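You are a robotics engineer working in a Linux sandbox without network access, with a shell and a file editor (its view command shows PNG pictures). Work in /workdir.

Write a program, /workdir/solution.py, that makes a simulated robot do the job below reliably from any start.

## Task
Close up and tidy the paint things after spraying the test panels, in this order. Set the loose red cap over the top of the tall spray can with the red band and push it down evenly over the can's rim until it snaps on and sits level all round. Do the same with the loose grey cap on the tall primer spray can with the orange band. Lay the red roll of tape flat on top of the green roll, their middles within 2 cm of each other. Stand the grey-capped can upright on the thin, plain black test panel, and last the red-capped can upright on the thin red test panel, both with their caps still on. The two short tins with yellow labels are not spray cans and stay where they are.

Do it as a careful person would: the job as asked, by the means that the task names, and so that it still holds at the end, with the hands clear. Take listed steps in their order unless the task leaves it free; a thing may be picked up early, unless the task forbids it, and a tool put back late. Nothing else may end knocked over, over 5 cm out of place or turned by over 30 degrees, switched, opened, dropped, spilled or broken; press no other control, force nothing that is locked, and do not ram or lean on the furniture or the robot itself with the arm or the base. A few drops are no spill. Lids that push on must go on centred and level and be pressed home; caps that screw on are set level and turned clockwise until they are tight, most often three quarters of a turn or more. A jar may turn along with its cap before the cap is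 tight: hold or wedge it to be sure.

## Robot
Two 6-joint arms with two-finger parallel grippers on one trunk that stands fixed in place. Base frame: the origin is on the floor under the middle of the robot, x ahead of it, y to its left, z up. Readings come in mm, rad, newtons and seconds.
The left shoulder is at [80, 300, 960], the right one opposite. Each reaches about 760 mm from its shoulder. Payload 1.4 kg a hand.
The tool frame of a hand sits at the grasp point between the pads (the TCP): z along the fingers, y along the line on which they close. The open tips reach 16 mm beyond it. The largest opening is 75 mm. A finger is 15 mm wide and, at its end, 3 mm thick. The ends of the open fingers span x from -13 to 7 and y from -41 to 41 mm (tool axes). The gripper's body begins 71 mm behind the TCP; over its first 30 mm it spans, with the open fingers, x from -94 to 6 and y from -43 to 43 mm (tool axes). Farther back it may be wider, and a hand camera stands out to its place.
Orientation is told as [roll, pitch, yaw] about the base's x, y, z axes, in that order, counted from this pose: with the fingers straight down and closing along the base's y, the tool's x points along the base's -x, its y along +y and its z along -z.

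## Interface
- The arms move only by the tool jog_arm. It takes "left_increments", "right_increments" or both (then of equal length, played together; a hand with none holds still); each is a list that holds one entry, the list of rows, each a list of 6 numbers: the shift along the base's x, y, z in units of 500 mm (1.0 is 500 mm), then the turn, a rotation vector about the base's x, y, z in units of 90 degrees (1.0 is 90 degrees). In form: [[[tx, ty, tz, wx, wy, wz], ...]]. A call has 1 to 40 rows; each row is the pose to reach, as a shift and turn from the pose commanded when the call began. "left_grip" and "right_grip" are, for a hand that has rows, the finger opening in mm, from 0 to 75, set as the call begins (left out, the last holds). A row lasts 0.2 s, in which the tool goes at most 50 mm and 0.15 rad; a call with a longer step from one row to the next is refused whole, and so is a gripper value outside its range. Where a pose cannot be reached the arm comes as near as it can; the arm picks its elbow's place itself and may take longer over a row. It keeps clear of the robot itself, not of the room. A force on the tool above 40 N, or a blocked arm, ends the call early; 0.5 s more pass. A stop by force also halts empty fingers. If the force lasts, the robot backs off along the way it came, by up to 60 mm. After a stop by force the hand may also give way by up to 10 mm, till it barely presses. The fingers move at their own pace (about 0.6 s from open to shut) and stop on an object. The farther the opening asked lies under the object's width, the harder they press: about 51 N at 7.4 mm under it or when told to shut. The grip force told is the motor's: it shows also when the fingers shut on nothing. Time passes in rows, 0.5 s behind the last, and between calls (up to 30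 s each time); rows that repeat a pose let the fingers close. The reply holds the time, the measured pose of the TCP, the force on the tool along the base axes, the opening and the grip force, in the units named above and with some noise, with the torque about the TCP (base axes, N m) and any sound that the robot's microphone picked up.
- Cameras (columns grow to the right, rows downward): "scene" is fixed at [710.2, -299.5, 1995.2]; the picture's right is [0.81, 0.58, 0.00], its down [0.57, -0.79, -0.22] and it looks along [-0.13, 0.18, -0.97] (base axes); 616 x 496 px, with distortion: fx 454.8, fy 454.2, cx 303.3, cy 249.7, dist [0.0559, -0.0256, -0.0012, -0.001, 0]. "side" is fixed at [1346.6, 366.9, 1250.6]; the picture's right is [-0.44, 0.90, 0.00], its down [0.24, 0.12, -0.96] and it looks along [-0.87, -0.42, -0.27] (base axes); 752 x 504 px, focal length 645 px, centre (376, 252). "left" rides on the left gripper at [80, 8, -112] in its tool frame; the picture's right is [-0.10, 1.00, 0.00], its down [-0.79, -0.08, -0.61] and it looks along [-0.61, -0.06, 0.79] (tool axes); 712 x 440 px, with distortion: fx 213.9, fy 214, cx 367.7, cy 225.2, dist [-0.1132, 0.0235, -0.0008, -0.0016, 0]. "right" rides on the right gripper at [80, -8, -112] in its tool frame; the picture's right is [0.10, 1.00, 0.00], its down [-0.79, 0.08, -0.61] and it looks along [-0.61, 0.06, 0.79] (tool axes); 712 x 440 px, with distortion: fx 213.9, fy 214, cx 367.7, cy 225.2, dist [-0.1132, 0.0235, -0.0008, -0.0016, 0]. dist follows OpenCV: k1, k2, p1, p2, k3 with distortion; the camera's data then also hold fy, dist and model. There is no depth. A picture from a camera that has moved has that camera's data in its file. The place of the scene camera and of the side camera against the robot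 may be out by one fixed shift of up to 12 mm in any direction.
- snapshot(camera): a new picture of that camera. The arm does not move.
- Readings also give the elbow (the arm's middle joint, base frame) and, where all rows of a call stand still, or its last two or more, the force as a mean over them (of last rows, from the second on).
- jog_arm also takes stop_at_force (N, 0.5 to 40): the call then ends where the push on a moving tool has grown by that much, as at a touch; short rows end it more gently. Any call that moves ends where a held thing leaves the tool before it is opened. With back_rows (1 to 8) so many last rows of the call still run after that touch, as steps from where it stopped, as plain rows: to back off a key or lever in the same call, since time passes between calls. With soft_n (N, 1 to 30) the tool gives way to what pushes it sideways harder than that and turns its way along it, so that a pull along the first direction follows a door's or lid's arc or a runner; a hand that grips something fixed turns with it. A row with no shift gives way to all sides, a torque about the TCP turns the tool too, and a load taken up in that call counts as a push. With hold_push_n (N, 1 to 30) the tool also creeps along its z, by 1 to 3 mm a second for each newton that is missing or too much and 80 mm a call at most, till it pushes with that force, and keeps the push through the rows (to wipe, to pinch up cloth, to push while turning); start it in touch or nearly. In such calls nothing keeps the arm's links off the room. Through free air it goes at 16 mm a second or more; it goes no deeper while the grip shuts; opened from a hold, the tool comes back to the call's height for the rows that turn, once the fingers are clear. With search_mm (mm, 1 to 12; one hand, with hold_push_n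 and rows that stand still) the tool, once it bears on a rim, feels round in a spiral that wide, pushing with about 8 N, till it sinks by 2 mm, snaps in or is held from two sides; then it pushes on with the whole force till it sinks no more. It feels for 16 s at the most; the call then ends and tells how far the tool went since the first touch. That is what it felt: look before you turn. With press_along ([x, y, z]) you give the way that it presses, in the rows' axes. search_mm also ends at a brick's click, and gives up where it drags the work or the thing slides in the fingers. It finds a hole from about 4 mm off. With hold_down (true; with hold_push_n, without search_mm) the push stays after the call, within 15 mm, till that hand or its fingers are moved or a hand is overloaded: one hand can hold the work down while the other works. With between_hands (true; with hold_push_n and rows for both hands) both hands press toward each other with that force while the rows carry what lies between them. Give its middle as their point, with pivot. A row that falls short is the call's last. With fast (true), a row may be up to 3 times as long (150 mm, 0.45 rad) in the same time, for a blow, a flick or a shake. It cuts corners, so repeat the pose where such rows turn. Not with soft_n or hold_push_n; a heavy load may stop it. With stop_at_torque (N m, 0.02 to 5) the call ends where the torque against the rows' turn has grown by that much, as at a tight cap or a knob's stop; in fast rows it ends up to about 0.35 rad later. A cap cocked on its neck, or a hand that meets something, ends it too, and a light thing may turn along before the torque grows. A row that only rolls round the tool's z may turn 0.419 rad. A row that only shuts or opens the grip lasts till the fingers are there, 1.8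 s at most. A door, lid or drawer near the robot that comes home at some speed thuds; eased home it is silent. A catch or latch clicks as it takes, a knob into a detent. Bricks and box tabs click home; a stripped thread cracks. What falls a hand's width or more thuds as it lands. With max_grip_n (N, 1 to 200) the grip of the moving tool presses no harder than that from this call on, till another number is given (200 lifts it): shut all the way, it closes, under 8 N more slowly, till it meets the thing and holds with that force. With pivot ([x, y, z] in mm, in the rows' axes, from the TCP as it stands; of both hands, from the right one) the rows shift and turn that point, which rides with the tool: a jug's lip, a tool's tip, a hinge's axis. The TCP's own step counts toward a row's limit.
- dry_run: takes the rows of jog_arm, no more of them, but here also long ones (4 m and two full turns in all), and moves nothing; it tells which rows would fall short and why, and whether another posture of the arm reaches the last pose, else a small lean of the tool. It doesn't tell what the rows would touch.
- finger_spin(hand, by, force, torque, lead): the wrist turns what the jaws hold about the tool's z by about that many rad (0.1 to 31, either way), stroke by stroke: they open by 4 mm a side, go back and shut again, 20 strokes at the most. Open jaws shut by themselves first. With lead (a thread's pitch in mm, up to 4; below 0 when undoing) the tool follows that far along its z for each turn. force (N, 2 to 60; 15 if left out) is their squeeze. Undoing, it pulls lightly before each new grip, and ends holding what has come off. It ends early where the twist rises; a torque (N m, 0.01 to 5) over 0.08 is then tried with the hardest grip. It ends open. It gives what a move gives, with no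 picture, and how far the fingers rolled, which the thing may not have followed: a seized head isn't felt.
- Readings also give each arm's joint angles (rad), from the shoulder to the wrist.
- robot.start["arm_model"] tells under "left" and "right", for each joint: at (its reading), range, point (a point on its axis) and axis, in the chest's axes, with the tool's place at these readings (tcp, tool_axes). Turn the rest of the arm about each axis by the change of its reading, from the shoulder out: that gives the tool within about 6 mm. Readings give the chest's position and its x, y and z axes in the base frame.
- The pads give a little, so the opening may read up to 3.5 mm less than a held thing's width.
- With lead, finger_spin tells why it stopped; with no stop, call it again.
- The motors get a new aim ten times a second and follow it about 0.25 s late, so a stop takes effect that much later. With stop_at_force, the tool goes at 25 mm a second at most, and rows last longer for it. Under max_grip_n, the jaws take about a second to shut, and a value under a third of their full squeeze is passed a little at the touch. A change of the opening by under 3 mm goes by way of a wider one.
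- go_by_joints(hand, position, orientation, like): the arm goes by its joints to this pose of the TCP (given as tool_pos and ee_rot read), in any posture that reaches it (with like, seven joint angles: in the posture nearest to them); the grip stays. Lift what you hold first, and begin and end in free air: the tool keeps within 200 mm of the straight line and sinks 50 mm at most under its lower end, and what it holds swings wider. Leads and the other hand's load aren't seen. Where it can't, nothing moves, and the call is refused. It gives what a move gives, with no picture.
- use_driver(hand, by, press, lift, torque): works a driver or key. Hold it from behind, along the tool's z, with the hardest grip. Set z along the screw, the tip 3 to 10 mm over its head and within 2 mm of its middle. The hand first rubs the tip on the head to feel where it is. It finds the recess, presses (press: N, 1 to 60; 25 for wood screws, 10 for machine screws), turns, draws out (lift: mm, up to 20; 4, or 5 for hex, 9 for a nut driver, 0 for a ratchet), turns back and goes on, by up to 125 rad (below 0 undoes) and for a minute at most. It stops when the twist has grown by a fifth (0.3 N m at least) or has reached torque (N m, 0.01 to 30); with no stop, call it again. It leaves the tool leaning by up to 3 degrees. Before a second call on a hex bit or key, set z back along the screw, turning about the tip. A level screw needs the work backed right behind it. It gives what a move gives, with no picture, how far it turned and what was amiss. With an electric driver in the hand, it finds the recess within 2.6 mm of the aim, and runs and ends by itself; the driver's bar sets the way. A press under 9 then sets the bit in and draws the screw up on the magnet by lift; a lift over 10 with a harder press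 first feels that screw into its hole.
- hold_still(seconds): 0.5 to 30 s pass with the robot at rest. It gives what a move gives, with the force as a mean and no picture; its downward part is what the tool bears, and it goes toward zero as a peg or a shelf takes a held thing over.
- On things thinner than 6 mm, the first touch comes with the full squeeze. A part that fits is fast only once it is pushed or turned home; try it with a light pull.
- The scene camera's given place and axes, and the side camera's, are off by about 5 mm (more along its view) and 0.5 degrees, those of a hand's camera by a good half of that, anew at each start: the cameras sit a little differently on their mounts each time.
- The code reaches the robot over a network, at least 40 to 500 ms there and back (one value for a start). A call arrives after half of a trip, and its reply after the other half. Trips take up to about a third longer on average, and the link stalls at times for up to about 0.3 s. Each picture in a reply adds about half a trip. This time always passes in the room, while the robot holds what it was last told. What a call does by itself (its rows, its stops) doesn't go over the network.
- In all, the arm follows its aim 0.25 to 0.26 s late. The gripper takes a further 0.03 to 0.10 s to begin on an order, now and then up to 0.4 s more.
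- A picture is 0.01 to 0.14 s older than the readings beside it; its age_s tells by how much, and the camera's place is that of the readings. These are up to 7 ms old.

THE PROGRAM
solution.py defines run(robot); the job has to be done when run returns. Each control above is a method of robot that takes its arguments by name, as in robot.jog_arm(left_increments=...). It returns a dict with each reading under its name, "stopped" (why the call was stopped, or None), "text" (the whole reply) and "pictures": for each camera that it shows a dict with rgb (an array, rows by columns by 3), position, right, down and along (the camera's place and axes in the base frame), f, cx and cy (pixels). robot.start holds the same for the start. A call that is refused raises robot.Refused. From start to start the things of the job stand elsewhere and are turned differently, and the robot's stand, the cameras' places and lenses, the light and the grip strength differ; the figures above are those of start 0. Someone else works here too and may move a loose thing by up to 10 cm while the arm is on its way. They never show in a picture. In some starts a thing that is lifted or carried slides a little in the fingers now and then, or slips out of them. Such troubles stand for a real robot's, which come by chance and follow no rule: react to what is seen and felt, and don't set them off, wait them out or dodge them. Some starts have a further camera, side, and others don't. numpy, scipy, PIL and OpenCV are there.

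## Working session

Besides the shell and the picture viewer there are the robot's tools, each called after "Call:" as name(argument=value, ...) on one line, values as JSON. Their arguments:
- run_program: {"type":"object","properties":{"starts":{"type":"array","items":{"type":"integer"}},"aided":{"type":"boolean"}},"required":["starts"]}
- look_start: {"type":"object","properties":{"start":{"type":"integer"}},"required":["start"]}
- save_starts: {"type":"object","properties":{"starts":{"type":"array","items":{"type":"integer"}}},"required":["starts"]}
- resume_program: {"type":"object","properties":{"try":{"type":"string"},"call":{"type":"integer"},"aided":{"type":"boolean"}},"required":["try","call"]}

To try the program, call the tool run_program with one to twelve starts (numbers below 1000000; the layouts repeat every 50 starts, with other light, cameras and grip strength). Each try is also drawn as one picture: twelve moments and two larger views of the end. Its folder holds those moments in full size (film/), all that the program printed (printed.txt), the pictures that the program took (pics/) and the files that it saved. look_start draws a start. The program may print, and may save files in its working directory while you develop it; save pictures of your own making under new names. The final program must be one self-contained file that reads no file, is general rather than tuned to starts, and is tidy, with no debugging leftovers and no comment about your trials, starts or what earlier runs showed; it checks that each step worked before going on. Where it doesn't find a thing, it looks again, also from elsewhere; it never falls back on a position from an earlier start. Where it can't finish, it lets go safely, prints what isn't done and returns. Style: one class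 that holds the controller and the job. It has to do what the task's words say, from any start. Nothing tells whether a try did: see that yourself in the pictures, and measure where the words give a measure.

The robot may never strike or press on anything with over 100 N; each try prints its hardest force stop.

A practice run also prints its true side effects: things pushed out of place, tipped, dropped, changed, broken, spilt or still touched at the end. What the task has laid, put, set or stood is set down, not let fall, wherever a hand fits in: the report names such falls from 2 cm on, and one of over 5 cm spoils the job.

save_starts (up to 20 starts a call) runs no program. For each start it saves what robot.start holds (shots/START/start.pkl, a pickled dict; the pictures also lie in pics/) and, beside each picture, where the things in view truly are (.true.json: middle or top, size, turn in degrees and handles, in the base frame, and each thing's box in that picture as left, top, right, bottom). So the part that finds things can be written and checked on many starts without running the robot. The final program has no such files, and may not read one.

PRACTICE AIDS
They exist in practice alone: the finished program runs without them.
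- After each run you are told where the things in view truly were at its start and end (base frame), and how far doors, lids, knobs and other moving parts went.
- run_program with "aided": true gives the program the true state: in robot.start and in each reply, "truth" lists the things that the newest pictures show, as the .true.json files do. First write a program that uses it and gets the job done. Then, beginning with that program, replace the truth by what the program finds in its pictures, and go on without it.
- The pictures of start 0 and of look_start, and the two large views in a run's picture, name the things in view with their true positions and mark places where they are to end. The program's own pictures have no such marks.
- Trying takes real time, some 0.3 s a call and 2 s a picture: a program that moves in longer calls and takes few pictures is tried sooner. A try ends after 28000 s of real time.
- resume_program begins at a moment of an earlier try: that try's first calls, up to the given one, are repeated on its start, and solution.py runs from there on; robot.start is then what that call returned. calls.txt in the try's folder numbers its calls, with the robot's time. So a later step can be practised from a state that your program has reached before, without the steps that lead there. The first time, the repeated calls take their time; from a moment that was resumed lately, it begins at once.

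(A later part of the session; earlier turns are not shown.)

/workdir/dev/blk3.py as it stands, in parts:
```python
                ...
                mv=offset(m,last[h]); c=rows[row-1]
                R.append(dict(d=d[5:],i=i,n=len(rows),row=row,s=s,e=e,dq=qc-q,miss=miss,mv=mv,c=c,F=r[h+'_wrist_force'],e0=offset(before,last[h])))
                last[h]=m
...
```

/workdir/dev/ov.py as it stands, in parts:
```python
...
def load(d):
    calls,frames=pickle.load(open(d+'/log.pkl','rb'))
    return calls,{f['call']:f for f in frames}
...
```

Call:
run_program(starts=[33,34,35,36,37,38,39,23,28,29,72,73], aided=true)

```text
start 33: the program ran to its end; ended at 471 s after 186 calls; force stops 0; side effects: none; picture: runs/025_start33/film.png
truly, at the start (base frame, mm): spray can middle [646.0, 71.0, 939.0], turned 119.0 degrees; spray can middle [531.0, -102.0, 939.0], turned 150.0 degrees; insulating tape middle [543.0, -437.0, 859.0], turned 106.0 degrees; insulating tape middle [469.0, -223.0, 859.0], turned -10.0 degrees; paint test panel middle [658.0, -467.0, 852.0], turned 144.0 degrees; paint test panel middle [617.0, 435.0, 852.0], turned -8.0 degrees; small wax polish tin middle [620.0, -220.0, 886.0], turned -90.0 degrees; small wax polish tin middle [620.0, 200.0, 886.0], turned -90.0 degrees; lid middle [620.0, -220.0, 948.0], turned -90.0 degrees; lid middle [620.0, 200.0, 948.0], turned -90.0 degrees; calibration tile middle [720.0, 390.0, 854.0], turned -88.0 degrees; read button middle [735.0, 492.0, 919.0], slid to -0.0 (shut 0.0, open 3.0); gloss meter middle [735.0, 520.0, 883.0], turned -90.0 degrees; orange polishing pad middle [826.0, -346.0, 969.0], turned -90.0 degrees; yellow backing plate middle [826.0, -346.0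, 985.0], turned to 0.0 degrees (shut 0.0, open 360.0)
truly, at the end (base frame, mm): spray can middle [619.0, 434.0, 944.0], turned 153.0 degrees; spray can middle [664.0, -470.0, 944.0], turned 114.0 degrees; insulating tape middle [468.0, -224.0, 878.0], turned 132.0 degrees; insulating tape middle [469.0, -223.0, 859.0], turned -10.0 degrees; paint test panel middle [658.0, -467.0, 852.0], turned 144.0 degrees; paint test panel middle [617.0, 435.0, 852.0], turned -8.0 degrees; lid middle [619.0, 434.0, 1028.0], turned -66.0 degrees; small wax polish tin middle [620.0, -220.0, 886.0], turned -90.0 degrees; small wax polish tin middle [620.0, 200.0, 886.0], turned -90.0 degrees; lid middle [664.0, -470.0, 1028.0], turned -111.0 degrees
truly, parts that move: read button slides from 0 (shut) to 3 (open) mm: -0 at the start, -0 to -0 on the way, -0 at the end; yellow backing plate turns from 0 (shut) to 360 (open) degrees: 0 at the start, 0 to 0 on the way, 0 at the end; clear button slides from 0 (shut) to 3 (open) mm: -0 at the start, -0 to -0 on the way, -0 at the end; speed dial turns from 0 (shut) to 100 (open) degrees: 50 at the start, 50 to 50 on the way, 50 at the end; polisher switch slides from 0 (shut) to 10 (open) mm: -0 at the start, -0 to -0 on the way, -0 at the end; lamp test button slides from 0 (shut) to 3 (open) mm: -0 at the start, -0 to -0 on the way, -0 at the end; emergency stop slides from 0 (shut) to 6 (open) mm: 0 at the start, 0 to 0 on the way, 0 at the end
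469 Both cans are capped and on their panels; the tapes are stacked.

start 34: the program ran to its end; ended at 450 s after 181 calls; force stops 0; side effects: none; picture: runs/025_start34/film.png
truly, at the start (base frame, mm): spray can middle [586.0, 111.0, 939.0], turned 93.0 degrees; spray can middle [644.0, -8.0, 939.0], turned 79.0 degrees; insulating tape middle [443.0, -438.0, 859.0], turned 91.0 degrees; insulating tape middle [486.0, -254.0, 859.0], turned -55.0 degrees; paint test panel middle [630.0, -459.0, 852.0], turned -96.0 degrees; paint test panel middle [518.0, 359.0, 852.0], turned -163.0 degrees; small wax polish tin middle [620.0, -220.0, 886.0], turned -90.0 degrees; small wax polish tin middle [620.0, 200.0, 886.0], turned -90.0 degrees; lid middle [620.0, -220.0, 948.0], turned -90.0 degrees; lid middle [620.0, 200.0, 948.0], turned -90.0 degrees; calibration tile middle [720.0, 390.0, 854.0], turned -88.0 degrees; read button middle [735.0, 492.0, 919.0], slid to -0.0 (shut 0.0, open 3.0); gloss meter middle [735.0, 520.0, 883.0], turned -90.0 degrees; orange polishing pad middle [826.0, -346.0, 969.0], turned -90.0 degrees; yellow backing plate middle [826.0, -346.0, 985.0], turned to 0.0 degrees (shut 0.0, open 360.0)
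truly, at the end (base frame, mm): spray can middle [518.0, 361.0, 944.0], turned 124.0 degrees; spray can middle [628.0, -459.0, 944.0], turned 38.0 degrees; insulating tape middle [482.0, -253.0, 878.0], turned 117.0 degrees; insulating tape middle [486.0, -254.0, 859.0], turned -55.0 degrees; paint test panel middle [630.0, -459.0, 852.0], turned -95.0 degrees; paint test panel middle [518.0, 359.0, 852.0], turned -163.0 degrees; lid middle [518.0, 361.0, 1028.0], turned -15.0 degrees; small wax polish tin middle [620.0, 200.0, 886.0], turned -90.0 degrees; small wax polish tin middle [620.0, -220.0, 886.0], turned -90.0 degrees; lid middle [628.0, -459.0, 1028.0], turned -116.0 degrees
truly, parts that move: read button slides from 0 (shut) to 3 (open) mm: -0 at the start, -0 to -0 on the way, -0 at the end; yellow backing plate turns from 0 (shut) to 360 (open) degrees: 0 at the start, 0 to 0 on the way, 0 at the end; emergency stop slides from 0 (shut) to 6 (open) mm: 0 at the start, 0 to 0 on the way, 0 at the end
448 Both cans are capped and on their panels; the tapes are stacked.

start 35: the program ran to its end; ended at 400 s after 178 calls; force stops 0; side effects: none; picture: runs/025_start35/film.png
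truly, at the start (base frame, mm): spray can middle [600.0, 108.0, 939.0], turned -29.0 degrees; spray can middle [582.0, -58.0, 939.0], turned -115.0 degrees; insulating tape middle [480.0, -429.0, 859.0], turned 137.0 degrees; insulating tape middle [460.0, -203.0, 859.0], turned 73.0 degrees; paint test panel middle [626.0, -392.0, 852.0], turned -78.0 degrees; paint test panel middle [583.0, 466.0, 852.0], turned 36.0 degrees; small wax polish tin middle [620.0, 250.0, 886.0], turned -90.0 degrees; lid middle [620.0, 250.0, 948.0], turned -90.0 degrees; small wax polish tin middle [620.0, -170.0, 886.0], turned -90.0 degrees; lid middle [620.0, -170.0, 948.0], turned -90.0 degrees; calibration tile middle [720.0, 440.0, 854.0], turned -88.0 degrees; read button middle [735.0, 542.0, 919.0], slid to -0.0 (shut 0.0, open 3.0); gloss meter middle [735.0, 570.0, 883.0], turned -90.0 degrees; orange polishing pad middle [826.0, -296.0, 969.0], turned -90.0 degrees; yellow backing plate middle [826.0, -296.0, 985.0], turned to 0.0 degrees (shut 0.0, open 360.0)
truly, at the end (base frame, mm): spray can middle [585.0, 466.0, 944.0], turned 8.0 degrees; spray can middle [625.0, -392.0, 944.0], turned -148.0 degrees; insulating tape middle [458.0, -205.0, 878.0], turned 167.0 degrees; insulating tape middle [460.0, -203.0, 859.0], turned 73.0 degrees; paint test panel middle [626.0, -392.0, 852.0], turned -78.0 degrees; paint test panel middle [583.0, 466.0, 852.0], turned 36.0 degrees; lid middle [585.0, 466.0, 1028.0], turned -67.0 degrees; lid middle [625.0, -392.0, 1028.0], turned -111.0 degrees; small wax polish tin middle [620.0, 250.0, 886.0], turned -90.0 degrees; small wax polish tin middle [620.0, -170.0, 886.0], turned -90.0 degrees
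truly, parts that move: read button slides from 0 (shut) to 3 (open) mm: -0 at the start, -0 to -0 on the way, -0 at the end; yellow backing plate turns from 0 (shut) to 360 (open) degrees: 0 at the start, 0 to 0 on the way, 0 at the end; clear button slides from 0 (shut) to 3 (open) mm: -0 at the start, -0 to -0 on the way, -0 at the end; lamp test button slides from 0 (shut) to 3 (open) mm: -0 at the start, -0 to -0 on the way, -0 at the end
398 Both cans are capped and on their panels; the tapes are stacked.

start 36: the program ran to its end; ended at 597 s after 236 calls; force stops 0; side effects: none; picture: runs/025_start36/film.png
truly, at the start (base frame, mm): spray can middle [652.0, 54.0, 939.0], turned 54.0 degrees; spray can middle [638.0, -134.0, 939.0], turned 5.0 degrees; insulating tape middle [544.0, -349.0, 859.0], turned -94.0 degrees; insulating tape middle [496.0, -195.0, 859.0], turned -7.0 degrees; paint test panel middle [705.0, -447.0, 852.0], turned 159.0 degrees; paint test panel middle [586.0, 306.0, 852.0], turned 170.0 degrees; small wax polish tin middle [670.0, -220.0, 886.0], turned -90.0 degrees; small wax polish tin middle [670.0, 200.0, 886.0], turned -90.0 degrees; lid middle [670.0, -220.0, 948.0], turned -90.0 degrees; lid middle [670.0, 200.0, 948.0], turned -90.0 degrees; calibration tile middle [770.0, 390.0, 854.0], turned -88.0 degrees; read button middle [785.0, 492.0, 919.0], slid to -0.0 (shut 0.0, open 3.0); gloss meter middle [785.0, 520.0, 883.0], turned -90.0 degrees
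truly, at the end (base frame, mm): spray can middle [587.0, 305.0, 944.0], turned 81.0 degrees; spray can middle [699.0, -446.0, 944.0], turned 13.0 degrees; insulating tape middle [495.0, -195.0, 878.0], turned -66.0 degrees; insulating tape middle [496.0, -195.0, 859.0], turned -7.0 degrees; paint test panel middle [705.0, -447.0, 852.0], turned 159.0 degrees; paint test panel middle [586.0, 306.0, 852.0], turned 170.0 degrees; lid middle [587.0, 305.0, 1028.0], turned -76.0 degrees; small wax polish tin middle [670.0, 200.0, 886.0], turned -90.0 degrees; small wax polish tin middle [670.0, -220.0, 886.0], turned -90.0 degrees; lid middle [699.0, -446.0, 1028.0], turned -127.0 degrees
truly, parts that move: read button slides from 0 (shut) to 3 (open) mm: -0 at the start, -0 to -0 on the way, -0 at the end; clear button slides from 0 (shut) to 3 (open) mm: -0 at the start, -0 to -0 on the way, -0 at the end; yellow backing plate turns from 0 (shut) to 360 (open) degrees: 0 at the start, 0 to 0 on the way, 0 at the end; speed dial turns from 0 (shut) to 100 (open) degrees: 50 at the start, 50 to 50 on the way, 50 at the end
152 Setback: the grey cap is not where it was.
320 Setback: the red tape is not where it was.
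595 Both cans are capped and on their panels; the tapes are stacked.

start 37: the program ran to its end; ended at 405 s after 174 calls; force stops 0; side effects: none; picture: runs/025_start37/film.png
truly, at the start (base frame, mm): spray can middle [587.0, 91.0, 939.0], turned -113.0 degrees; spray can middle [590.0, -24.0, 939.0], turned -40.0 degrees; insulating tape middle [482.0, -371.0, 859.0], turned 143.0 degrees; insulating tape middle [458.0, -176.0, 859.0], turned -166.0 degrees; paint test panel middle [625.0, -237.0, 852.0], turned -79.0 degrees; paint test panel middle [611.0, 408.0, 852.0], turned -29.0 degrees; small wax polish tin middle [620.0, 300.0, 886.0], turned -90.0 degrees; lid middle [620.0, 300.0, 948.0], turned -90.0 degrees; small wax polish tin middle [620.0, -120.0, 886.0], turned -90.0 degrees; lid middle [620.0, -120.0, 948.0], turned -90.0 degrees; calibration tile middle [720.0, 490.0, 854.0], turned -88.0 degrees; orange polishing pad middle [826.0, -246.0, 969.0], turned -90.0 degrees; yellow backing plate middle [826.0, -246.0, 985.0], turned to 0.0 degrees (shut 0.0, open 360.0); read button middle [735.0, 592.0, 919.0], slid to -0.0 (shut 0.0, open 3.0)
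truly, at the end (base frame, mm): spray can middle [613.0, 408.0, 944.0], turned -80.0 degrees; spray can middle [626.0, -237.0, 944.0], turned -54.0 degrees; insulating tape middle [453.0, -178.0, 878.0], turned 170.0 degrees; insulating tape middle [458.0, -176.0, 859.0], turned -166.0 degrees; paint test panel middle [625.0, -237.0, 852.0], turned -79.0 degrees; paint test panel middle [611.0, 408.0, 852.0], turned -29.0 degrees; lid middle [626.0, -237.0, 1028.0], turned -110.0 degrees; lid middle [613.0, 408.0, 1028.0], turned -79.0 degrees; small wax polish tin middle [620.0, 300.0, 886.0], turned -90.0 degrees; small wax polish tin middle [620.0, -120.0, 886.0], turned -90.0 degrees
truly, parts that move: yellow backing plate turns from 0 (shut) to 360 (open) degrees: 0 at the start, 0 to 0 on the way, 0 at the end; read button slides from 0 (shut) to 3 (open) mm: -0 at the start, -0 to -0 on the way, -0 at the end; clear button slides from 0 (shut) to 3 (open) mm: -0 at the start, -0 to -0 on the way, -0 at the end; emergency stop slides from 0 (shut) to 6 (open) mm: 0 at the start, 0 to 0 on the way, 0 at the end; speed dial turns from 0 (shut) to 100 (open) degrees: 50 at the start, 50 to 50 on the way, 50 at the end; target dial turns from 0 (shut) to 110 (open) degrees: 0 at the start, 0 to 0 on the way, 0 at the end
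403 Both cans are capped and on their panels; the tapes are stacked.

start 38: the program ran to its end; ended at 360 s after 168 calls; force stops 0; side effects: none; picture: runs/025_start38/film.png
truly, at the start (base frame, mm): spray can middle [544.0, 126.0, 939.0], turned -127.0 degrees; spray can middle [617.0, -50.0, 939.0], turned -37.0 degrees; insulating tape middle [458.0, -383.0, 859.0], turned -109.0 degrees; insulating tape middle [493.0, -187.0, 859.0], turned -26.0 degrees; paint test panel middle [640.0, -369.0, 852.0], turned -122.0 degrees; paint test panel middle [584.0, 509.0, 852.0], turned 77.0 degrees; small wax polish tin middle [620.0, 250.0, 886.0], turned -90.0 degrees; lid middle [620.0, 250.0, 948.0], turned -90.0 degrees; small wax polish tin middle [620.0, -170.0, 886.0], turned -90.0 degrees; lid middle [620.0, -170.0, 948.0], turned -90.0 degrees; calibration tile middle [720.0, 440.0, 854.0], turned -88.0 degrees; read button middle [735.0, 542.0, 919.0], slid to -0.0 (shut 0.0, open 3.0); gloss meter middle [735.0, 570.0, 883.0], turned -90.0 degrees; orange polishing pad middle [826.0, -296.0, 969.0], turned -90.0 degrees; yellow backing plate middle [826.0, -296.0, 985.0], turned to 0.0 degrees (shut 0.0, open 360.0)
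truly, at the end (base frame, mm): spray can middle [586.0, 510.0, 944.0], turned -85.0 degrees; spray can middle [644.0, -370.0, 944.0], turned -60.0 degrees; insulating tape middle [489.0, -188.0, 878.0], turned -83.0 degrees; insulating tape middle [493.0, -187.0, 859.0], turned -26.0 degrees; paint test panel middle [640.0, -369.0, 852.0], turned -122.0 degrees; paint test panel middle [584.0, 509.0, 852.0], turned 77.0 degrees; lid middle [644.0, -370.0, 1028.0], turned -102.0 degrees; small wax polish tin middle [620.0, 250.0, 886.0], turned -90.0 degrees; lid middle [586.0, 510.0, 1028.0], turned -63.0 degrees; small wax polish tin middle [620.0, -170.0, 886.0], turned -90.0 degrees
truly, parts that move: read button slides from 0 (shut) to 3 (open) mm: -0 at the start, -0 to -0 on the way, -0 at the end; yellow backing plate turns from 0 (shut) to 360 (open) degrees: 0 at the start, 0 to 0 on the way, 0 at the end; clear button slides from 0 (shut) to 3 (open) mm: -0 at the start, -0 to -0 on the way, -0 at the end; emergency stop slides from 0 (shut) to 6 (open) mm: 0 at the start, 0 to 0 on the way, 0 at the end; speed dial turns from 0 (shut) to 100 (open) degrees: 50 at the start, 50 to 50 on the way, 50 at the end; polisher switch slides from 0 (shut) to 10 (open) mm: -0 at the start, -0 to -0 on the way, -0 at the end; lamp test button slides from 0 (shut) to 3 (open) mm: -0 at the start, -0 to -0 on the way, -0 at the end
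359 Both cans are capped and on their panels; the tapes are stacked.

start 39: the program ran to its end; ended at 395 s after 176 calls; force stops 0; side effects: none; picture: runs/025_start39/film.png
truly, at the start (base frame, mm): spray can middle [601.0, -11.0, 939.0], turned 110.0 degrees; spray can middle [459.0, -82.0, 939.0], turned 164.0 degrees; insulating tape middle [466.0, -418.0, 859.0], turned 123.0 degrees; insulating tape middle [437.0, -288.0, 859.0], turned 3.0 degrees; paint test panel middle [596.0, -401.0, 852.0], turned -82.0 degrees; paint test panel middle [555.0, 320.0, 852.0], turned -114.0 degrees; small wax polish tin middle [570.0, -220.0, 886.0], turned -90.0 degrees; small wax polish tin middle [570.0, 200.0, 886.0], turned -90.0 degrees; lid middle [570.0, -220.0, 948.0], turned -90.0 degrees; lid middle [570.0, 200.0, 948.0], turned -90.0 degrees; calibration tile middle [670.0, 390.0, 854.0], turned -88.0 degrees; read button middle [685.0, 492.0, 919.0], slid to -0.0 (shut 0.0, open 3.0); gloss meter middle [685.0, 520.0, 883.0], turned -90.0 degrees; orange polishing pad middle [776.0, -346.0, 969.0], turned -90.0 degrees; yellow backing plate middle [776.0, -346.0, 985.0], turned to 0.0 degrees (shut 0.0, open 360.0); rotary polisher middle [779.0, -339.0, 1076.0], turned -121.0 degrees
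truly, at the end (base frame, mm): spray can middle [556.0, 322.0, 944.0], turned 143.0 degrees; spray can middle [595.0, -400.0, 944.0], turned 125.0 degrees; insulating tape middle [437.0, -287.0, 878.0], turned 140.0 degrees; insulating tape middle [437.0, -288.0, 859.0], turned 3.0 degrees; paint test panel middle [596.0, -401.0, 852.0], turned -82.0 degrees; paint test panel middle [555.0, 320.0, 852.0], turned -114.0 degrees; lid middle [556.0, 322.0, 1028.0], turned -77.0 degrees; lid middle [595.0, -400.0, 1028.0], turned -110.0 degrees; small wax polish tin middle [570.0, 200.0, 886.0], turned -90.0 degrees; small wax polish tin middle [570.0, -220.0, 886.0], turned -90.0 degrees; calibration tile middle [670.0, 390.0, 854.0], turned -88.0 degrees; rotary polisher middle [779.0, -339.0, 1076.0], turned -121.0 degrees; read button middle [685.0, 492.0, 919.0], slid to -0.0 (shut 0.0, open 3.0); battery pack middle [774.0, -345.0, 1172.0], turned -121.0 degrees
truly, parts that move: read button slides from 0 (shut) to 3 (open) mm: -0 at the start, -0 to -0 on the way, -0 at the end; yellow backing plate turns from 0 (shut) to 360 (open) degrees: 0 at the start, 0 to 0 on the way, 0 at the end; clear button slides from 0 (shut) to 3 (open) mm: -0 at the start, -0 to -0 on the way, -0 at the end; emergency stop slides from 0 (shut) to 6 (open) mm: 0 at the start, 0 to 0 on the way, 0 at the end
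393 Both cans are capped and on their panels; the tapes are stacked.

start 23: the program ran to its end; ended at 395 s after 184 calls; force stops 0; side effects: none; picture: runs/025_start23/film.png
truly, at the start (base frame, mm): spray can middle [643.0, 81.0, 939.0], turned -145.0 degrees; spray can middle [584.0, -92.0, 939.0], turned 135.0 degrees; insulating tape middle [473.0, -374.0, 859.0], turned -80.0 degrees; insulating tape middle [466.0, -227.0, 859.0], turned -117.0 degrees; paint test panel middle [627.0, -411.0, 852.0], turned 33.0 degrees; paint test panel middle [595.0, 403.0, 852.0], turned -138.0 degrees; small wax polish tin middle [620.0, -220.0, 886.0], turned -90.0 degrees; small wax polish tin middle [620.0, 200.0, 886.0], turned -90.0 degrees; lid middle [620.0, -220.0, 948.0], turned -90.0 degrees; lid middle [620.0, 200.0, 948.0], turned -90.0 degrees; calibration tile middle [720.0, 390.0, 854.0], turned -88.0 degrees; read button middle [735.0, 492.0, 919.0], slid to -0.0 (shut 0.0, open 3.0); gloss meter middle [735.0, 520.0, 883.0], turned -90.0 degrees; orange polishing pad middle [826.0, -346.0, 969.0], turned -90.0 degrees; yellow backing plate middle [826.0, -346.0, 985.0], turned to 0.0 degrees (shut 0.0, open 360.0)
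truly, at the end (base frame, mm): spray can middle [597.0, 404.0, 944.0], turned -113.0 degrees; spray can middle [629.0, -412.0, 944.0], turned 104.0 degrees; insulating tape middle [464.0, -227.0, 878.0], turned -60.0 degrees; insulating tape middle [466.0, -227.0, 859.0], turned -117.0 degrees; paint test panel middle [627.0, -411.0, 852.0], turned 33.0 degrees; paint test panel middle [595.0, 403.0, 852.0], turned -138.0 degrees; lid middle [597.0, 404.0, 1028.0], turned -69.0 degrees; lid middle [629.0, -412.0, 1028.0], turned -109.0 degrees; small wax polish tin middle [620.0, 200.0, 886.0], turned -90.0 degrees; small wax polish tin middle [620.0, -220.0, 886.0], turned -90.0 degrees
truly, parts that move: read button slides from 0 (shut) to 3 (open) mm: -0 at the start, -0 to -0 on the way, -0 at the end; yellow backing plate turns from 0 (shut) to 360 (open) degrees: 0 at the start, 0 to 0 on the way, 0 at the end; clear button slides from 0 (shut) to 3 (open) mm: -0 at the start, -0 to -0 on the way, -0 at the end; speed dial turns from 0 (shut) to 100 (open) degrees: 50 at the start, 50 to 50 on the way, 50 at the end; lamp test button slides from 0 (shut) to 3 (open) mm: -0 at the start, -0 to -0 on the way, -0 at the end
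394 Both cans are capped and on their panels; the tapes are stacked.

start 28: the program ran to its end; ended at 545 s after 219 calls; force stops 0; side effects: spray paint is still touched; picture: runs/025_start28/film.png
truly, at the start (base frame, mm): spray can middle [626.0, 13.0, 939.0], turned 143.0 degrees; spray can middle [571.0, -92.0, 939.0], turned 74.0 degrees; insulating tape middle [521.0, -518.0, 859.0], turned 21.0 degrees; insulating tape middle [511.0, -291.0, 859.0], turned 73.0 degrees; paint test panel middle [653.0, -415.0, 852.0], turned 41.0 degrees; paint test panel middle [549.0, 303.0, 852.0], turned 10.0 degrees; small wax polish tin middle [620.0, -220.0, 886.0], turned -90.0 degrees; small wax polish tin middle [620.0, 200.0, 886.0], turned -90.0 degrees; lid middle [620.0, -220.0, 948.0], turned -90.0 degrees; lid middle [620.0, 200.0, 948.0], turned -90.0 degrees; calibration tile middle [720.0, 390.0, 854.0], turned -88.0 degrees; read button middle [735.0, 492.0, 919.0], slid to -0.0 (shut 0.0, open 3.0); gloss meter middle [735.0, 520.0, 883.0], turned -90.0 degrees; orange polishing pad middle [826.0, -346.0, 969.0], turned -90.0 degrees; yellow backing plate middle [826.0, -346.0, 985.0], turned to 0.0 degrees (shut 0.0, open 360.0)
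truly, at the end (base frame, mm): spray can middle [625.0, 13.0, 939.0], turned 143.0 degrees; spray can middle [370.0, -260.0, 1082.0], turned 60.0 degrees; insulating tape middle [529.0, -284.0, 878.0], turned 39.0 degrees; insulating tape middle [509.0, -290.0, 859.0], turned 73.0 degrees; paint test panel middle [653.0, -415.0, 852.0], turned 41.0 degrees; paint test panel middle [549.0, 303.0, 852.0], turned 10.0 degrees; lid middle [402.0, -255.0, 1159.0], turned -92.0 degrees; small wax polish tin middle [620.0, -220.0, 886.0], turned -90.0 degrees; small wax polish tin middle [620.0, 200.0, 886.0], turned -90.0 degrees; lid middle [625.0, 13.0, 1023.0], turned -107.0 degrees
truly, parts that move: read button slides from 0 (shut) to 3 (open) mm: -0 at the start, -0 to -0 on the way, -0 at the end; yellow backing plate turns from 0 (shut) to 360 (open) degrees: 0 at the start, 0 to 0 on the way, 0 at the end; clear button slides from 0 (shut) to 3 (open) mm: -0 at the start, -0 to -0 on the way, -0 at the end; emergency stop slides from 0 (shut) to 6 (open) mm: 0 at the start, 0 to 0 on the way, 0 at the end
291 Setback: the right arm stopped in row 6 (right hand): the arm was blocked; the commanded pose is now the measured one.
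303 Setback: the right arm stopped in row 5 (right hand): the arm was blocked; the commanded pose is now the measured one.
315 Setback: the right arm stopped in row 5 (right hand): the arm was blocked; the commanded pose is now the measured one.
333 Setback: the right arm stopped in row 4 (right hand): the arm was blocked; the commanded pose is now the measured one.
363 Setback: the right arm stopped in row 6 (right hand): the arm was blocked; the commanded pose is now the measured one.
381 Setback: the right arm stopped in row 5 (right hand): the arm was blocked; the commanded pose is now the measured one.
400 Setback: the right arm stopped in row 5 (right hand): the arm was blocked; the commanded pose is now the measured one.
418 Setback: the right arm stopped in row 8 (right hand): the arm was blocked; the commanded pose is now the measured one.
430 Setback: the right arm stopped in row 4 (right hand): the arm was blocked; the commanded pose is now the measured one.
443 Setback: the right arm stopped in row 6 (right hand): the arm was blocked; the commanded pose is now the measured one.
455 Setback: the right arm stopped in row 4 (right hand): the arm was blocked; the commanded pose is now the measured one.
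472 Setback: the right arm stopped in row 6 (right hand): the arm was blocked; the commanded pose is now the measured one.
490 Setback: the right arm stopped in row 6 (right hand): the arm was blocked; the commanded pose is now the measured one.
501 Setback: the right arm stopped in row 4 (right hand): the arm was blocked; the commanded pose is now the measured one.
521 Setback: the right arm stopped in row 6 (right hand): the arm was blocked; the commanded pose is now the measured one.
525 Setback: the grey can has slid down in the fingers.
544 Not done: the grey can is not on the black panel.
544 Not done: the red can is not on the red panel.

start 29: the program ran to its end; ended at 512 s after 227 calls; force stops 0; side effects: none; picture: runs/025_start29/film.png
truly, at the start (base frame, mm): spray can middle [693.0, -29.0, 939.0], turned 47.0 degrees; spray can middle [718.0, -167.0, 939.0], turned -4.0 degrees; insulating tape middle [582.0, -520.0, 859.0], turned -21.0 degrees; insulating tape middle [519.0, -292.0, 859.0], turned -162.0 degrees; paint test panel middle [680.0, -381.0, 852.0], turned -65.0 degrees; paint test panel middle [660.0, 400.0, 852.0], turned 90.0 degrees; small wax polish tin middle [670.0, -270.0, 886.0], turned -90.0 degrees; lid middle [670.0, -270.0, 948.0], turned -90.0 degrees; small wax polish tin middle [670.0, 150.0, 886.0], turned -90.0 degrees; lid middle [670.0, 150.0, 948.0], turned -90.0 degrees; calibration tile middle [770.0, 340.0, 854.0], turned -88.0 degrees; read button middle [785.0, 442.0, 919.0], slid to -0.0 (shut 0.0, open 3.0); gloss meter middle [785.0, 470.0, 883.0], turned -90.0 degrees
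truly, at the end (base frame, mm): spray can middle [668.0, 403.0, 944.0], turned 84.0 degrees; spray can middle [681.0, -384.0, 944.0], turned -17.0 degrees; insulating tape middle [517.0, -292.0, 878.0], turned 3.0 degrees; insulating tape middle [519.0, -292.0, 859.0], turned -162.0 degrees; paint test panel middle [680.0, -381.0, 852.0], turned -65.0 degrees; paint test panel middle [660.0, 400.0, 852.0], turned 90.0 degrees; lid middle [668.0, 403.0, 1028.0], turned -68.0 degrees; lid middle [681.0, -384.0, 1028.0], turned -95.0 degrees; small wax polish tin middle [670.0, -270.0, 886.0], turned -90.0 degrees; small wax polish tin middle [670.0, 150.0, 886.0], turned -90.0 degrees
truly, parts that move: read button slides from 0 (shut) to 3 (open) mm: -0 at the start, -0 to -0 on the way, -0 at the end; clear button slides from 0 (shut) to 3 (open) mm: -0 at the start, -0 to -0 on the way, -0 at the end; yellow backing plate turns from 0 (shut) to 360 (open) degrees: 0 at the start, 0 to 0 on the way, 0 at the end; speed dial turns from 0 (shut) to 100 (open) degrees: 50 at the start, 50 to 50 on the way, 50 at the end; polisher switch slides from 0 (shut) to 10 (open) mm: -0 at the start, -0 to -0 on the way, -0 at the end; lamp test button slides from 0 (shut) to 3 (open) mm: -0 at the start, -0 to -0 on the way, -0 at the end; emergency stop slides from 0 (shut) to 6 (open) mm: 0 at the start, 0 to 0 on the way, 0 at the end
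248 Setback: the grey can has slid down in the fingers.
379 Setback: the left arm stopped in row 6 (left hand): the arm was blocked; the commanded pose is now the measured one.
510 Both cans are capped and on their panels; the tapes are stacked.

start 72: the program ran to its end; ended at 461 s after 177 calls; force stops 0; side effects: none; picture: runs/025_start72/film.png
truly, at the start (base frame, mm): spray can middle [643.0, 50.0, 939.0], turned 146.0 degrees; spray can middle [561.0, -99.0, 939.0], turned -152.0 degrees; insulating tape middle [509.0, -379.0, 859.0], turned 55.0 degrees; insulating tape middle [497.0, -261.0, 859.0], turned -92.0 degrees; paint test panel middle [712.0, -347.0, 852.0], turned 129.0 degrees; paint test panel middle [601.0, 312.0, 852.0], turned 136.0 degrees; small wax polish tin middle [670.0, -220.0, 886.0], turned -90.0 degrees; small wax polish tin middle [670.0, 200.0, 886.0], turned -90.0 degrees; lid middle [670.0, -220.0, 948.0], turned -90.0 degrees; lid middle [670.0, 200.0, 948.0], turned -90.0 degrees; calibration tile middle [770.0, 390.0, 854.0], turned -88.0 degrees; read button middle [785.0, 492.0, 919.0], slid to -0.0 (shut 0.0, open 3.0); gloss meter middle [785.0, 520.0, 883.0], turned -90.0 degrees
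truly, at the end (base frame, mm): spray can middle [602.0, 313.0, 944.0], turned 172.0 degrees; spray can middle [704.0, -349.0, 944.0], turned -176.0 degrees; insulating tape middle [494.0, -261.0, 878.0], turned 70.0 degrees; insulating tape middle [497.0, -261.0, 859.0], turned -92.0 degrees; paint test panel middle [712.0, -347.0, 852.0], turned 129.0 degrees; paint test panel middle [601.0, 312.0, 852.0], turned 136.0 degrees; lid middle [602.0, 313.0, 1028.0], turned -77.0 degrees; lid middle [704.0, -349.0, 1028.0], turned -102.0 degrees; small wax polish tin middle [670.0, 200.0, 886.0], turned -90.0 degrees; small wax polish tin middle [670.0, -220.0, 886.0], turned -90.0 degrees
truly, parts that move: read button slides from 0 (shut) to 3 (open) mm: -0 at the start, -0 to -0 on the way, -0 at the end; clear button slides from 0 (shut) to 3 (open) mm: -0 at the start, -0 to -0 on the way, -0 at the end; emergency stop slides from 0 (shut) to 6 (open) mm: 0 at the start, 0 to 0 on the way, 0 at the end; yellow backing plate turns from 0 (shut) to 360 (open) degrees: 0 at the start, 0 to 0 on the way, 0 at the end; speed dial turns from 0 (shut) to 100 (open) degrees: 50 at the start, 50 to 50 on the way, 50 at the end
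458 Both cans are capped and on their panels; the tapes are stacked.

start 73: the program ran to its end; ended at 460 s after 176 calls; force stops 0; side effects: none; picture: runs/025_start73/film.png
truly, at the start (base frame, mm): spray can middle [643.0, 81.0, 939.0], turned -145.0 degrees; spray can middle [584.0, -92.0, 939.0], turned 135.0 degrees; insulating tape middle [473.0, -374.0, 859.0], turned -80.0 degrees; insulating tape middle [466.0, -227.0, 859.0], turned -117.0 degrees; paint test panel middle [627.0, -411.0, 852.0], turned 33.0 degrees; paint test panel middle [595.0, 403.0, 852.0], turned -138.0 degrees; small wax polish tin middle [620.0, -220.0, 886.0], turned -90.0 degrees; small wax polish tin middle [620.0, 200.0, 886.0], turned -90.0 degrees; lid middle [620.0, -220.0, 948.0], turned -90.0 degrees; lid middle [620.0, 200.0, 948.0], turned -90.0 degrees; calibration tile middle [720.0, 390.0, 854.0], turned -88.0 degrees; read button middle [735.0, 492.0, 919.0], slid to -0.0 (shut 0.0, open 3.0); gloss meter middle [735.0, 520.0, 883.0], turned -90.0 degrees; orange polishing pad middle [826.0, -346.0, 969.0], turned -90.0 degrees; yellow backing plate middle [826.0, -346.0, 985.0], turned to 0.0 degrees (shut 0.0, open 360.0)
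truly, at the end (base frame, mm): spray can middle [598.0, 405.0, 944.0], turned -110.0 degrees; spray can middle [628.0, -411.0, 944.0], turned 103.0 degrees; insulating tape middle [461.0, -227.0, 878.0], turned -60.0 degrees; insulating tape middle [466.0, -227.0, 859.0], turned -117.0 degrees; paint test panel middle [627.0, -411.0, 852.0], turned 33.0 degrees; paint test panel middle [595.0, 403.0, 852.0], turned -138.0 degrees; lid middle [598.0, 405.0, 1028.0], turned -65.0 degrees; lid middle [628.0, -411.0, 1028.0], turned -109.0 degrees; small wax polish tin middle [620.0, 200.0, 886.0], turned -90.0 degrees; small wax polish tin middle [620.0, -220.0, 886.0], turned -90.0 degrees
truly, parts that move: read button slides from 0 (shut) to 3 (open) mm: -0 at the start, -0 to -0 on the way, -0 at the end; yellow backing plate turns from 0 (shut) to 360 (open) degrees: 0 at the start, 0 to 0 on the way, 0 at the end; clear button slides from 0 (shut) to 3 (open) mm: -0 at the start, -0 to -0 on the way, -0 at the end; speed dial turns from 0 (shut) to 100 (open) degrees: 50 at the start, 50 to 50 on the way, 50 at the end; lamp test button slides from 0 (shut) to 3 (open) mm: -0 at the start, -0 to -0 on the way, -0 at the end
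457 Both cans are capped and on their panels; the tapes are stacked.
```

```bash
cd /workdir && awk '$2>=283 && $2<=365' runs/025_start28/log.txt | grep -E "move|SAY|PUSH|JAWS|HELD|PIC right" | sed 's/ dq.*//; s/  */ /g' | cut -c1-175 | head -50; OMP_NUM_THREADS=1 python dev/blk3.py | grep 025_
```

```text
116 283 move r 1 [ 515.7 -112.6 944. ] miss [-0.3 0.5 -1.5] [-0.2 0.3 -0.4] trim [-1.1 0.5 -1.8 0.5 5.8 3.5]
117 283 PIC right tool [ 515.2 -111.9 942.8] pitch 18.4
118 287 move r 1 [547.3 -99.7 944. ] miss [-0.4 -1.3 -0.5] [-0. 0.1 0.2] trim [-0.6 1.7 -1.5 1.9 4.2 -2.2]
119 289 JAWS 0 65.3 [ 547.1 -101.2 943.3]
120 292 SAY Setback: the right arm stopped in row 6 (right hand): the arm was blocked; the commanded pose is now the measured one.
124 294 PIC right tool [ 538.3 -105.9 948.6] pitch 23.1
124 294 HELD grey can e0.73 c0.50 s0.0 h0.6 grip [ 3.4 -0. 4.8] [-54.4 -0. -17.9] tilt [4.5 1.9] err (array([-16.8, -6.8, 1.6]), 5)
125 304 SAY Setback: the right arm stopped in row 5 (right hand): the arm was blocked; the commanded pose is now the measured one.
129 306 PIC right tool [ 525.1 -108.6 948.2] pitch 28.1
129 306 HELD grey can e0.76 c0.50 s0.0 h0.5 grip [ 3.3 -0.1 4.8] [-54.4 -0. -17.9] tilt [9.3 3.3] err (array([-19.4, -5.5, 0. ]), 9)
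130 315 SAY Setback: the right arm stopped in row 5 (right hand): the arm was blocked; the commanded pose is now the measured one.
134 317 PIC right tool [ 515.2 -112.5 949.7] pitch 32.3
134 317 HELD grey can e0.76 c0.50 s0.0 h0.5 grip [ 3.3 -0. 4.7] [-54.4 -0. -17.9] tilt [13.2 4.7] err (array([-18.8, -5.6, -0.7]), 14)
135 326 move r 1 [ 515.4 -112.5 975.2] miss [-10.1 -5. -21.7] [-1.7 4. -0.1] bur 1.64 trim [ 5.5 3. 26.5 34.5 -73.1 1.5]
136 326 PIC right tool [ 505.1 -117.4 953.3] pitch 36.6
136 326 HELD grey can e0.76 c0.50 s0.0 h0.6 grip [ 3.4 -0. 4.8] [-54.4 -0. -17.9] tilt [16.9 6.4] err (array([-17.3, -5.6, 2.7]), 18)
137 333 SAY Setback: the right arm stopped in row 4 (right hand): the arm was blocked; the commanded pose is now the measured one.
141 336 PIC right tool [ 484.3 -124.4 951.7] pitch 44.2
141 336 HELD grey can e0.73 c0.50 s0.0 h0.6 grip [ 3.5 -0. 4.9] [-54.4 0. -17.9] tilt [23.5 8.9] err (array([-18.8, -4.9, 0.8]), 25)
142 344 move r 1 [ 484.4 -124.3 969.4] miss [ -3.5 -1.7 -11.8] [-0.7 1.6 0. ] bur 1.30 trim [ 2. 1.3 14.4 15.8 -30.1 -1. ]
143 344 PIC right tool [ 480.9 -125.7 957.8] pitch 45.8
143 344 HELD grey can e0.70 c0.50 s0.0 h0.5 grip [ 3.4 -0. 4.8] [-54.4 -0. -17.9] tilt [24.8 9.4] err (array([-17.3, -4.3, 2. ]), 27)
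144 351 move r 1 [ 480.1 -125.8 1014.3] miss [1.5 0.1 2.3] [ 0.1 -0.2 -0. ] bur 1.25 trim [ 0.9 1. 11.5 13.9 -24.9 -1. ]
145 351 PIC right tool [ 481.8 -125.7 1016.8] pitch 45.8
145 351 HELD grey can e0.79 c0.50 s0.0 h0.5 grip [3.4 0. 4.5] [-54.4 -0. -17.9] tilt [24.9 9.2] err (array([-17.7, -4.3, 1.2]), 27)
146 357 move r 1 [ 495.2 -182. 1014.3] miss [-0.6 -0.4 0.8] [-0.2 0.2 -0.1] bur 1.26 trim [ 1.2 1.5 10.6 16.8 -27.5 1.2]
147 357 PIC right tool [ 494.8 -182.5 1014.8] pitch 40.8
147 357 HELD grey can e0.72 c0.50 s0.0 h0.5 grip [ 3.4 -0. 4.5] [-54.4 0. -17.9] tilt [21. 6.4] err (array([-19.1, -7.2, 1.3]), 22)
148 363 SAY Setback: the right arm stopped in row 6 (right hand): the arm was blocked; the commanded pose is now the measured one.
025_start28 72 4 4 blk e 26 0.08 dq [ 0.   -0.01 -0.01 -0.05 -0.   -0.  ] cmd 26 0.08 mv 0.7 0.002 along -0.02
025_start28 120 6 6 blk e 82 0.24 dq [ 0.   -0.05 -0.04 -0.14  0.    0.01] cmd 89 0.16 mv 8.2 0.086 along 0.04
025_start28 125 5 5 blk e 38 0.09 dq [-0.   -0.04 -0.03 -0.02  0.   -0.01] cmd 36 0.01 mv 9.2 0.080 along -0.01
025_start28 130 5 5 blk e 35 0.09 dq [-0.   -0.04 -0.03 -0.02  0.   -0.  ] cmd 34 0.01 mv 8.7 0.077 along -0.01
025_start28 137 4 4 blk e 62 0.19 dq [ 0.   -0.05 -0.04 -0.11  0.   -0.01] cmd 25 0.02 mv 18.1 0.128 along -0.07
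025_start28 148 6 6 blk e 43 0.14 dq [-0.01 -0.05 -0.01 -0.08 -0.01  0.  ] cmd 62 0.16 mv 64.2 0.125 along 0.92
025_start28 155 5 5 blk e 38 0.12 dq [-0.01 -0.04 -0.01 -0.06  0.   -0.  ] cmd 49 0.14 mv 45.6 0.084 along 0.81
025_start28 162 5 5 blk e 28 0.10 dq [-0.01 -0.03 -0.   -0.06 -0.   -0.  ] cmd 50 0.16 mv 44.9 0.110 along 0.87
025_start28 169 8 8 blk e 44 0.15 dq [-0.01 -0.03 -0.01 -0.1  -0.01  0.  ] cmd 52 0.21 mv 49.1 0.136 along 0.85
025_start28 174 4 4 blk e 39 0.11 dq [ 0.   -0.04 -0.02 -0.05  0.    0.  ] cmd 28 0.01 mv 15.3 0.103 along -0.34
025_start28 179 6 6 blk e 32 0.11 dq [-0.01 -0.03 -0.01 -0.07 -0.    0.  ] cmd 37 0.21 mv 26.2 0.101 along 0.37
025_start28 184 4 4 blk e 33 0.08 dq [-0.   -0.03 -0.03 -0.01 -0.    0.  ] cmd 29 0.01 mv 9.5 0.069 along -0.07
025_start28 191 6 6 blk e 46 0.16 dq [-0.   -0.03 -0.01 -0.13  0.    0.  ] cmd 34 0.21 mv 18.2 0.116 along 0.47
025_start28 198 6 6 blk e 38 0.13 dq [-0.01 -0.03 -0.01 -0.09 -0.    0.  ] cmd 26 0.17 mv 11.3 0.086 along 0.32
025_start28 203 4 4 blk e 34 0.09 dq [ 0.   -0.04 -0.03 -0.02  0.    0.  ] cmd 26 0.01 mv 12.1 0.079 along -0.25
025_start28 210 6 6 blk e 44 0.15 dq [ 0.01 -0.05 -0.01 -0.1  -0.   -0.  ] cmd 59 0.16 mv 67.1 0.117 along 1.04
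025_start29 163 6 6 blk e 91 0.22 dq [-0.   -0.06 -0.05 -0.12 -0.   -0.  ] cmd 101 0.17 mv 6.7 0.072 along 0.03
```

```bash
cd /workdir && sed -i "s/F=r\[h+'_wrist_force'\],/F=r[h+'_wrist_force'],q=q,h=h,t=r['t'],w=r[h+'_gripper_width'],/" dev/blk3.py && OMP_NUM_THREADS=1 python dev/blk3.py >/dev/null && python - <<'E'
import pickle,numpy as np
from numpy.linalg import norm
np.set_printoptions(precision=2,suppress=True,linewidth=200)
R=[x for x in pickle.load(open('/workdir/dev/blk.pkl','rb')) if x['d'][:3] in('021','022','025')]
def sh(x): print(x['d'],x['i'],x['h'][0],'BLK' if x['s'] else '   ','e',x['e'][:3].round(),'%.3f'%norm(x['e'][3:]),'cmd',x['c'][:3].round(),'mv',x['mv'][:3].round(1),'q',x['q'][:5],'F',x['F'])
L=[x for x in R if x['c'][2]>70 and norm(x['e0'][:3])<15 and norm(x['e'][:3])>45]
print(len(L)); [sh(x) for x in sorted(L,key=lambda x:x['mv'][2])[:12]]
print('by angle'); [sh(x) for x in sorted(L,key=lambda x:-norm(x['e'][3:]))[3:8]]
L=[x for x in R if x['n']==4 and 18<x['c'][2]<40 and norm(x['e0'][:3])<5 and norm(x['mv'][:3])<5]
print(len(L)); [sh(x) for x in sorted(L,key=lambda x:x['mv'][2])[:8]]
E
```

```text
67
022_start22 133 l BLK e [15. -8. 81.] 0.221 cmd [ 7. -3. 90.] mv [-6.8  4.3  3.1] q [ 0.42  0.6   1.57 -0.28  1.59] F [-0.9, -0.4, -1.4]
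025_start29 163 l BLK e [13. -5. 90.] 0.225 cmd [  6.  -3. 101.] mv [-5.3  2.6  3.1] q [ 0.49  0.95  0.98 -0.02  1.58] F [-1.8, -0.3, 0.2]
025_start28 120 r BLK e [11.  8. 80.] 0.237 cmd [ 4.  2. 88.] mv [-6.3 -3.9  3.6] q [ 0.43  0.21  2.1  -0.52  1.62] F [-0.4, -0.1, -1.9]
021_start19 111 r     e [10.  3. 68.] 0.166 cmd [ 8.  3. 90.] mv [ 0.4 -0.6 16. ] q [ 0.38  0.69  1.44 -0.22  1.73] F [1.1, 0.2, -7.1]
021_start7 108 r     e [12.  4. 69.] 0.167 cmd [ 8.  4. 92.] mv [-2.2 -1.  16.3] q [ 0.45  0.82  1.21 -0.1   1.52] F [-0.5, -0.3, -7.6]
021_start18 124 r     e [10.  7. 64.] 0.155 cmd [ 7.  4. 90.] mv [-1.3 -2.4 19.4] q [ 0.54  0.64  1.52 -0.28  1.59] F [0.0, 0.0, -7.2]
022_start27 99 r     e [11.  3. 66.] 0.161 cmd [ 7.  3. 92.] mv [-2.8 -0.7 19.9] q [ 0.39  0.71  1.4  -0.24  1.56] F [-0.3, 0.2, -7.2]
022_start31 128 l     e [ 8. -6. 63.] 0.157 cmd [ 8. -3. 89.] mv [-0.1 -0.3 20. ] q [ 0.38  0.59  1.58 -0.3   1.58] F [0.3, 0.7, -7.2]
021_start16 134 l     e [10. -5. 65.] 0.163 cmd [ 8. -3. 91.] mv [-1.   0.8 20.7] q [ 0.4   0.66  1.47 -0.27  1.58] F [-7.2, 3.5, -6.8]
021_start20 132 l     e [10. -4. 63.] 0.157 cmd [ 8. -3. 90.] mv [-2.6 -0.1 20.7] q [ 0.36  0.65  1.47 -0.24  1.61] F [-2.8, 0.8, -7.3]
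021_start7 140 l     e [ 8. -5. 65.] 0.162 cmd [ 7. -2. 91.] mv [-0.3  0.4 20.7] q [ 0.27  0.67  1.45 -0.27  1.6 ] F [-1.3, 0.9, -8.0]
021_start15 128 l     e [12. -6. 61.] 0.162 cmd [ 9. -4. 88.] mv [-1.8  0.8 20.8] q [ 0.42  0.61  1.55 -0.23  1.58] F [-4.6, 2.5, -8.0]
by angle
021_start7 108 r     e [12.  4. 69.] 0.167 cmd [ 8.  4. 92.] mv [-2.2 -1.  16.3] q [ 0.45  0.82  1.21 -0.1   1.52] F [-0.5, -0.3, -7.6]
025_start72 145 l     e [ 8. -5. 64.] 0.167 cmd [ 7. -3. 94.] mv [-1.   0.2 25.3] q [ 0.42  0.59  1.58 -0.34  1.59] F [1.1, 1.2, -8.1]
021_start19 111 r     e [10.  3. 68.] 0.166 cmd [ 8.  3. 90.] mv [ 0.4 -0.6 16. ] q [ 0.38  0.69  1.44 -0.22  1.73] F [1.1, 0.2, -7.1]
025_start34 102 r     e [11.  5. 67.] 0.164 cmd [10.  5. 95.] mv [ 0.3 -1.4 21.8] q [ 0.45  0.74  1.35 -0.16  1.56] F [-0.5, -0.2, -7.0]
025_start36 204 l     e [ 9. -5. 65.] 0.163 cmd [10. -4. 94.] mv [ 0.7 -1.2 23.7] q [ 0.4   0.68  1.44 -0.23  1.58] F [3.7, -1.8, -7.5]
70
025_start28 72 r BLK e [ 4.  2. 25.] 0.075 cmd [ 5.  3. 25.] mv [ 0.1 -0.5 -0.5] q [ 0.43  0.18  1.79 -0.15  1.62] F [-0.8, -1.3, -0.1]
022_start28 66 r BLK e [ 4.  3. 29.] 0.090 cmd [ 3.  3. 29.] mv [ 0.4 -0.7  0. ] q [ 0.43  0.18  1.79 -0.14  1.63] F [0.1, -0.6, -1.8]
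022_start21 35 l     e [ 8. -2. 25.] 0.080 cmd [ 9. -2. 25.] mv [0.3 0.1 0.4] q [0.25 0.31 1.69 0.03 1.53] F [-4.2, 1.2, -3.8]
025_start36 109 r     e [ 7.  2. 21.] 0.064 cmd [ 8.  1. 20.] mv [0.1 0.4 0.4] q [0.28 0.58 1.25 0.34 1.58] F [-3.5, -1.0, -0.9]
025_start34 61 r     e [ 4.  3. 26.] 0.074 cmd [ 7.  3. 27.] mv [ 0.8 -0.5  0.6] q [0.45 0.73 1.13 0.07 1.56] F [-5.3, -0.8, -4.4]
025_start39 58 r     e [ 7.  3. 19.] 0.065 cmd [ 6.  3. 19.] mv [-0.1  0.7  0.6] q [ 0.49 -0.01  2.06 -0.02  1.55] F [-2.8, -2.7, -4.9]
025_start38 56 r     e [ 5.  4. 24.] 0.072 cmd [ 5.  3. 25.] mv [ 1.1 -1.4  0.6] q [0.44 0.56 1.31 0.12 1.63] F [-8.2, -3.9, -5.7]
022_start26 59 r     e [ 5.  5. 27.] 0.084 cmd [ 7.  5. 27.] mv [ 1.4 -1.2  0.7] q [0.56 0.37 1.62 0.   1.58] F [-1.3, -1.0, -2.8]
```

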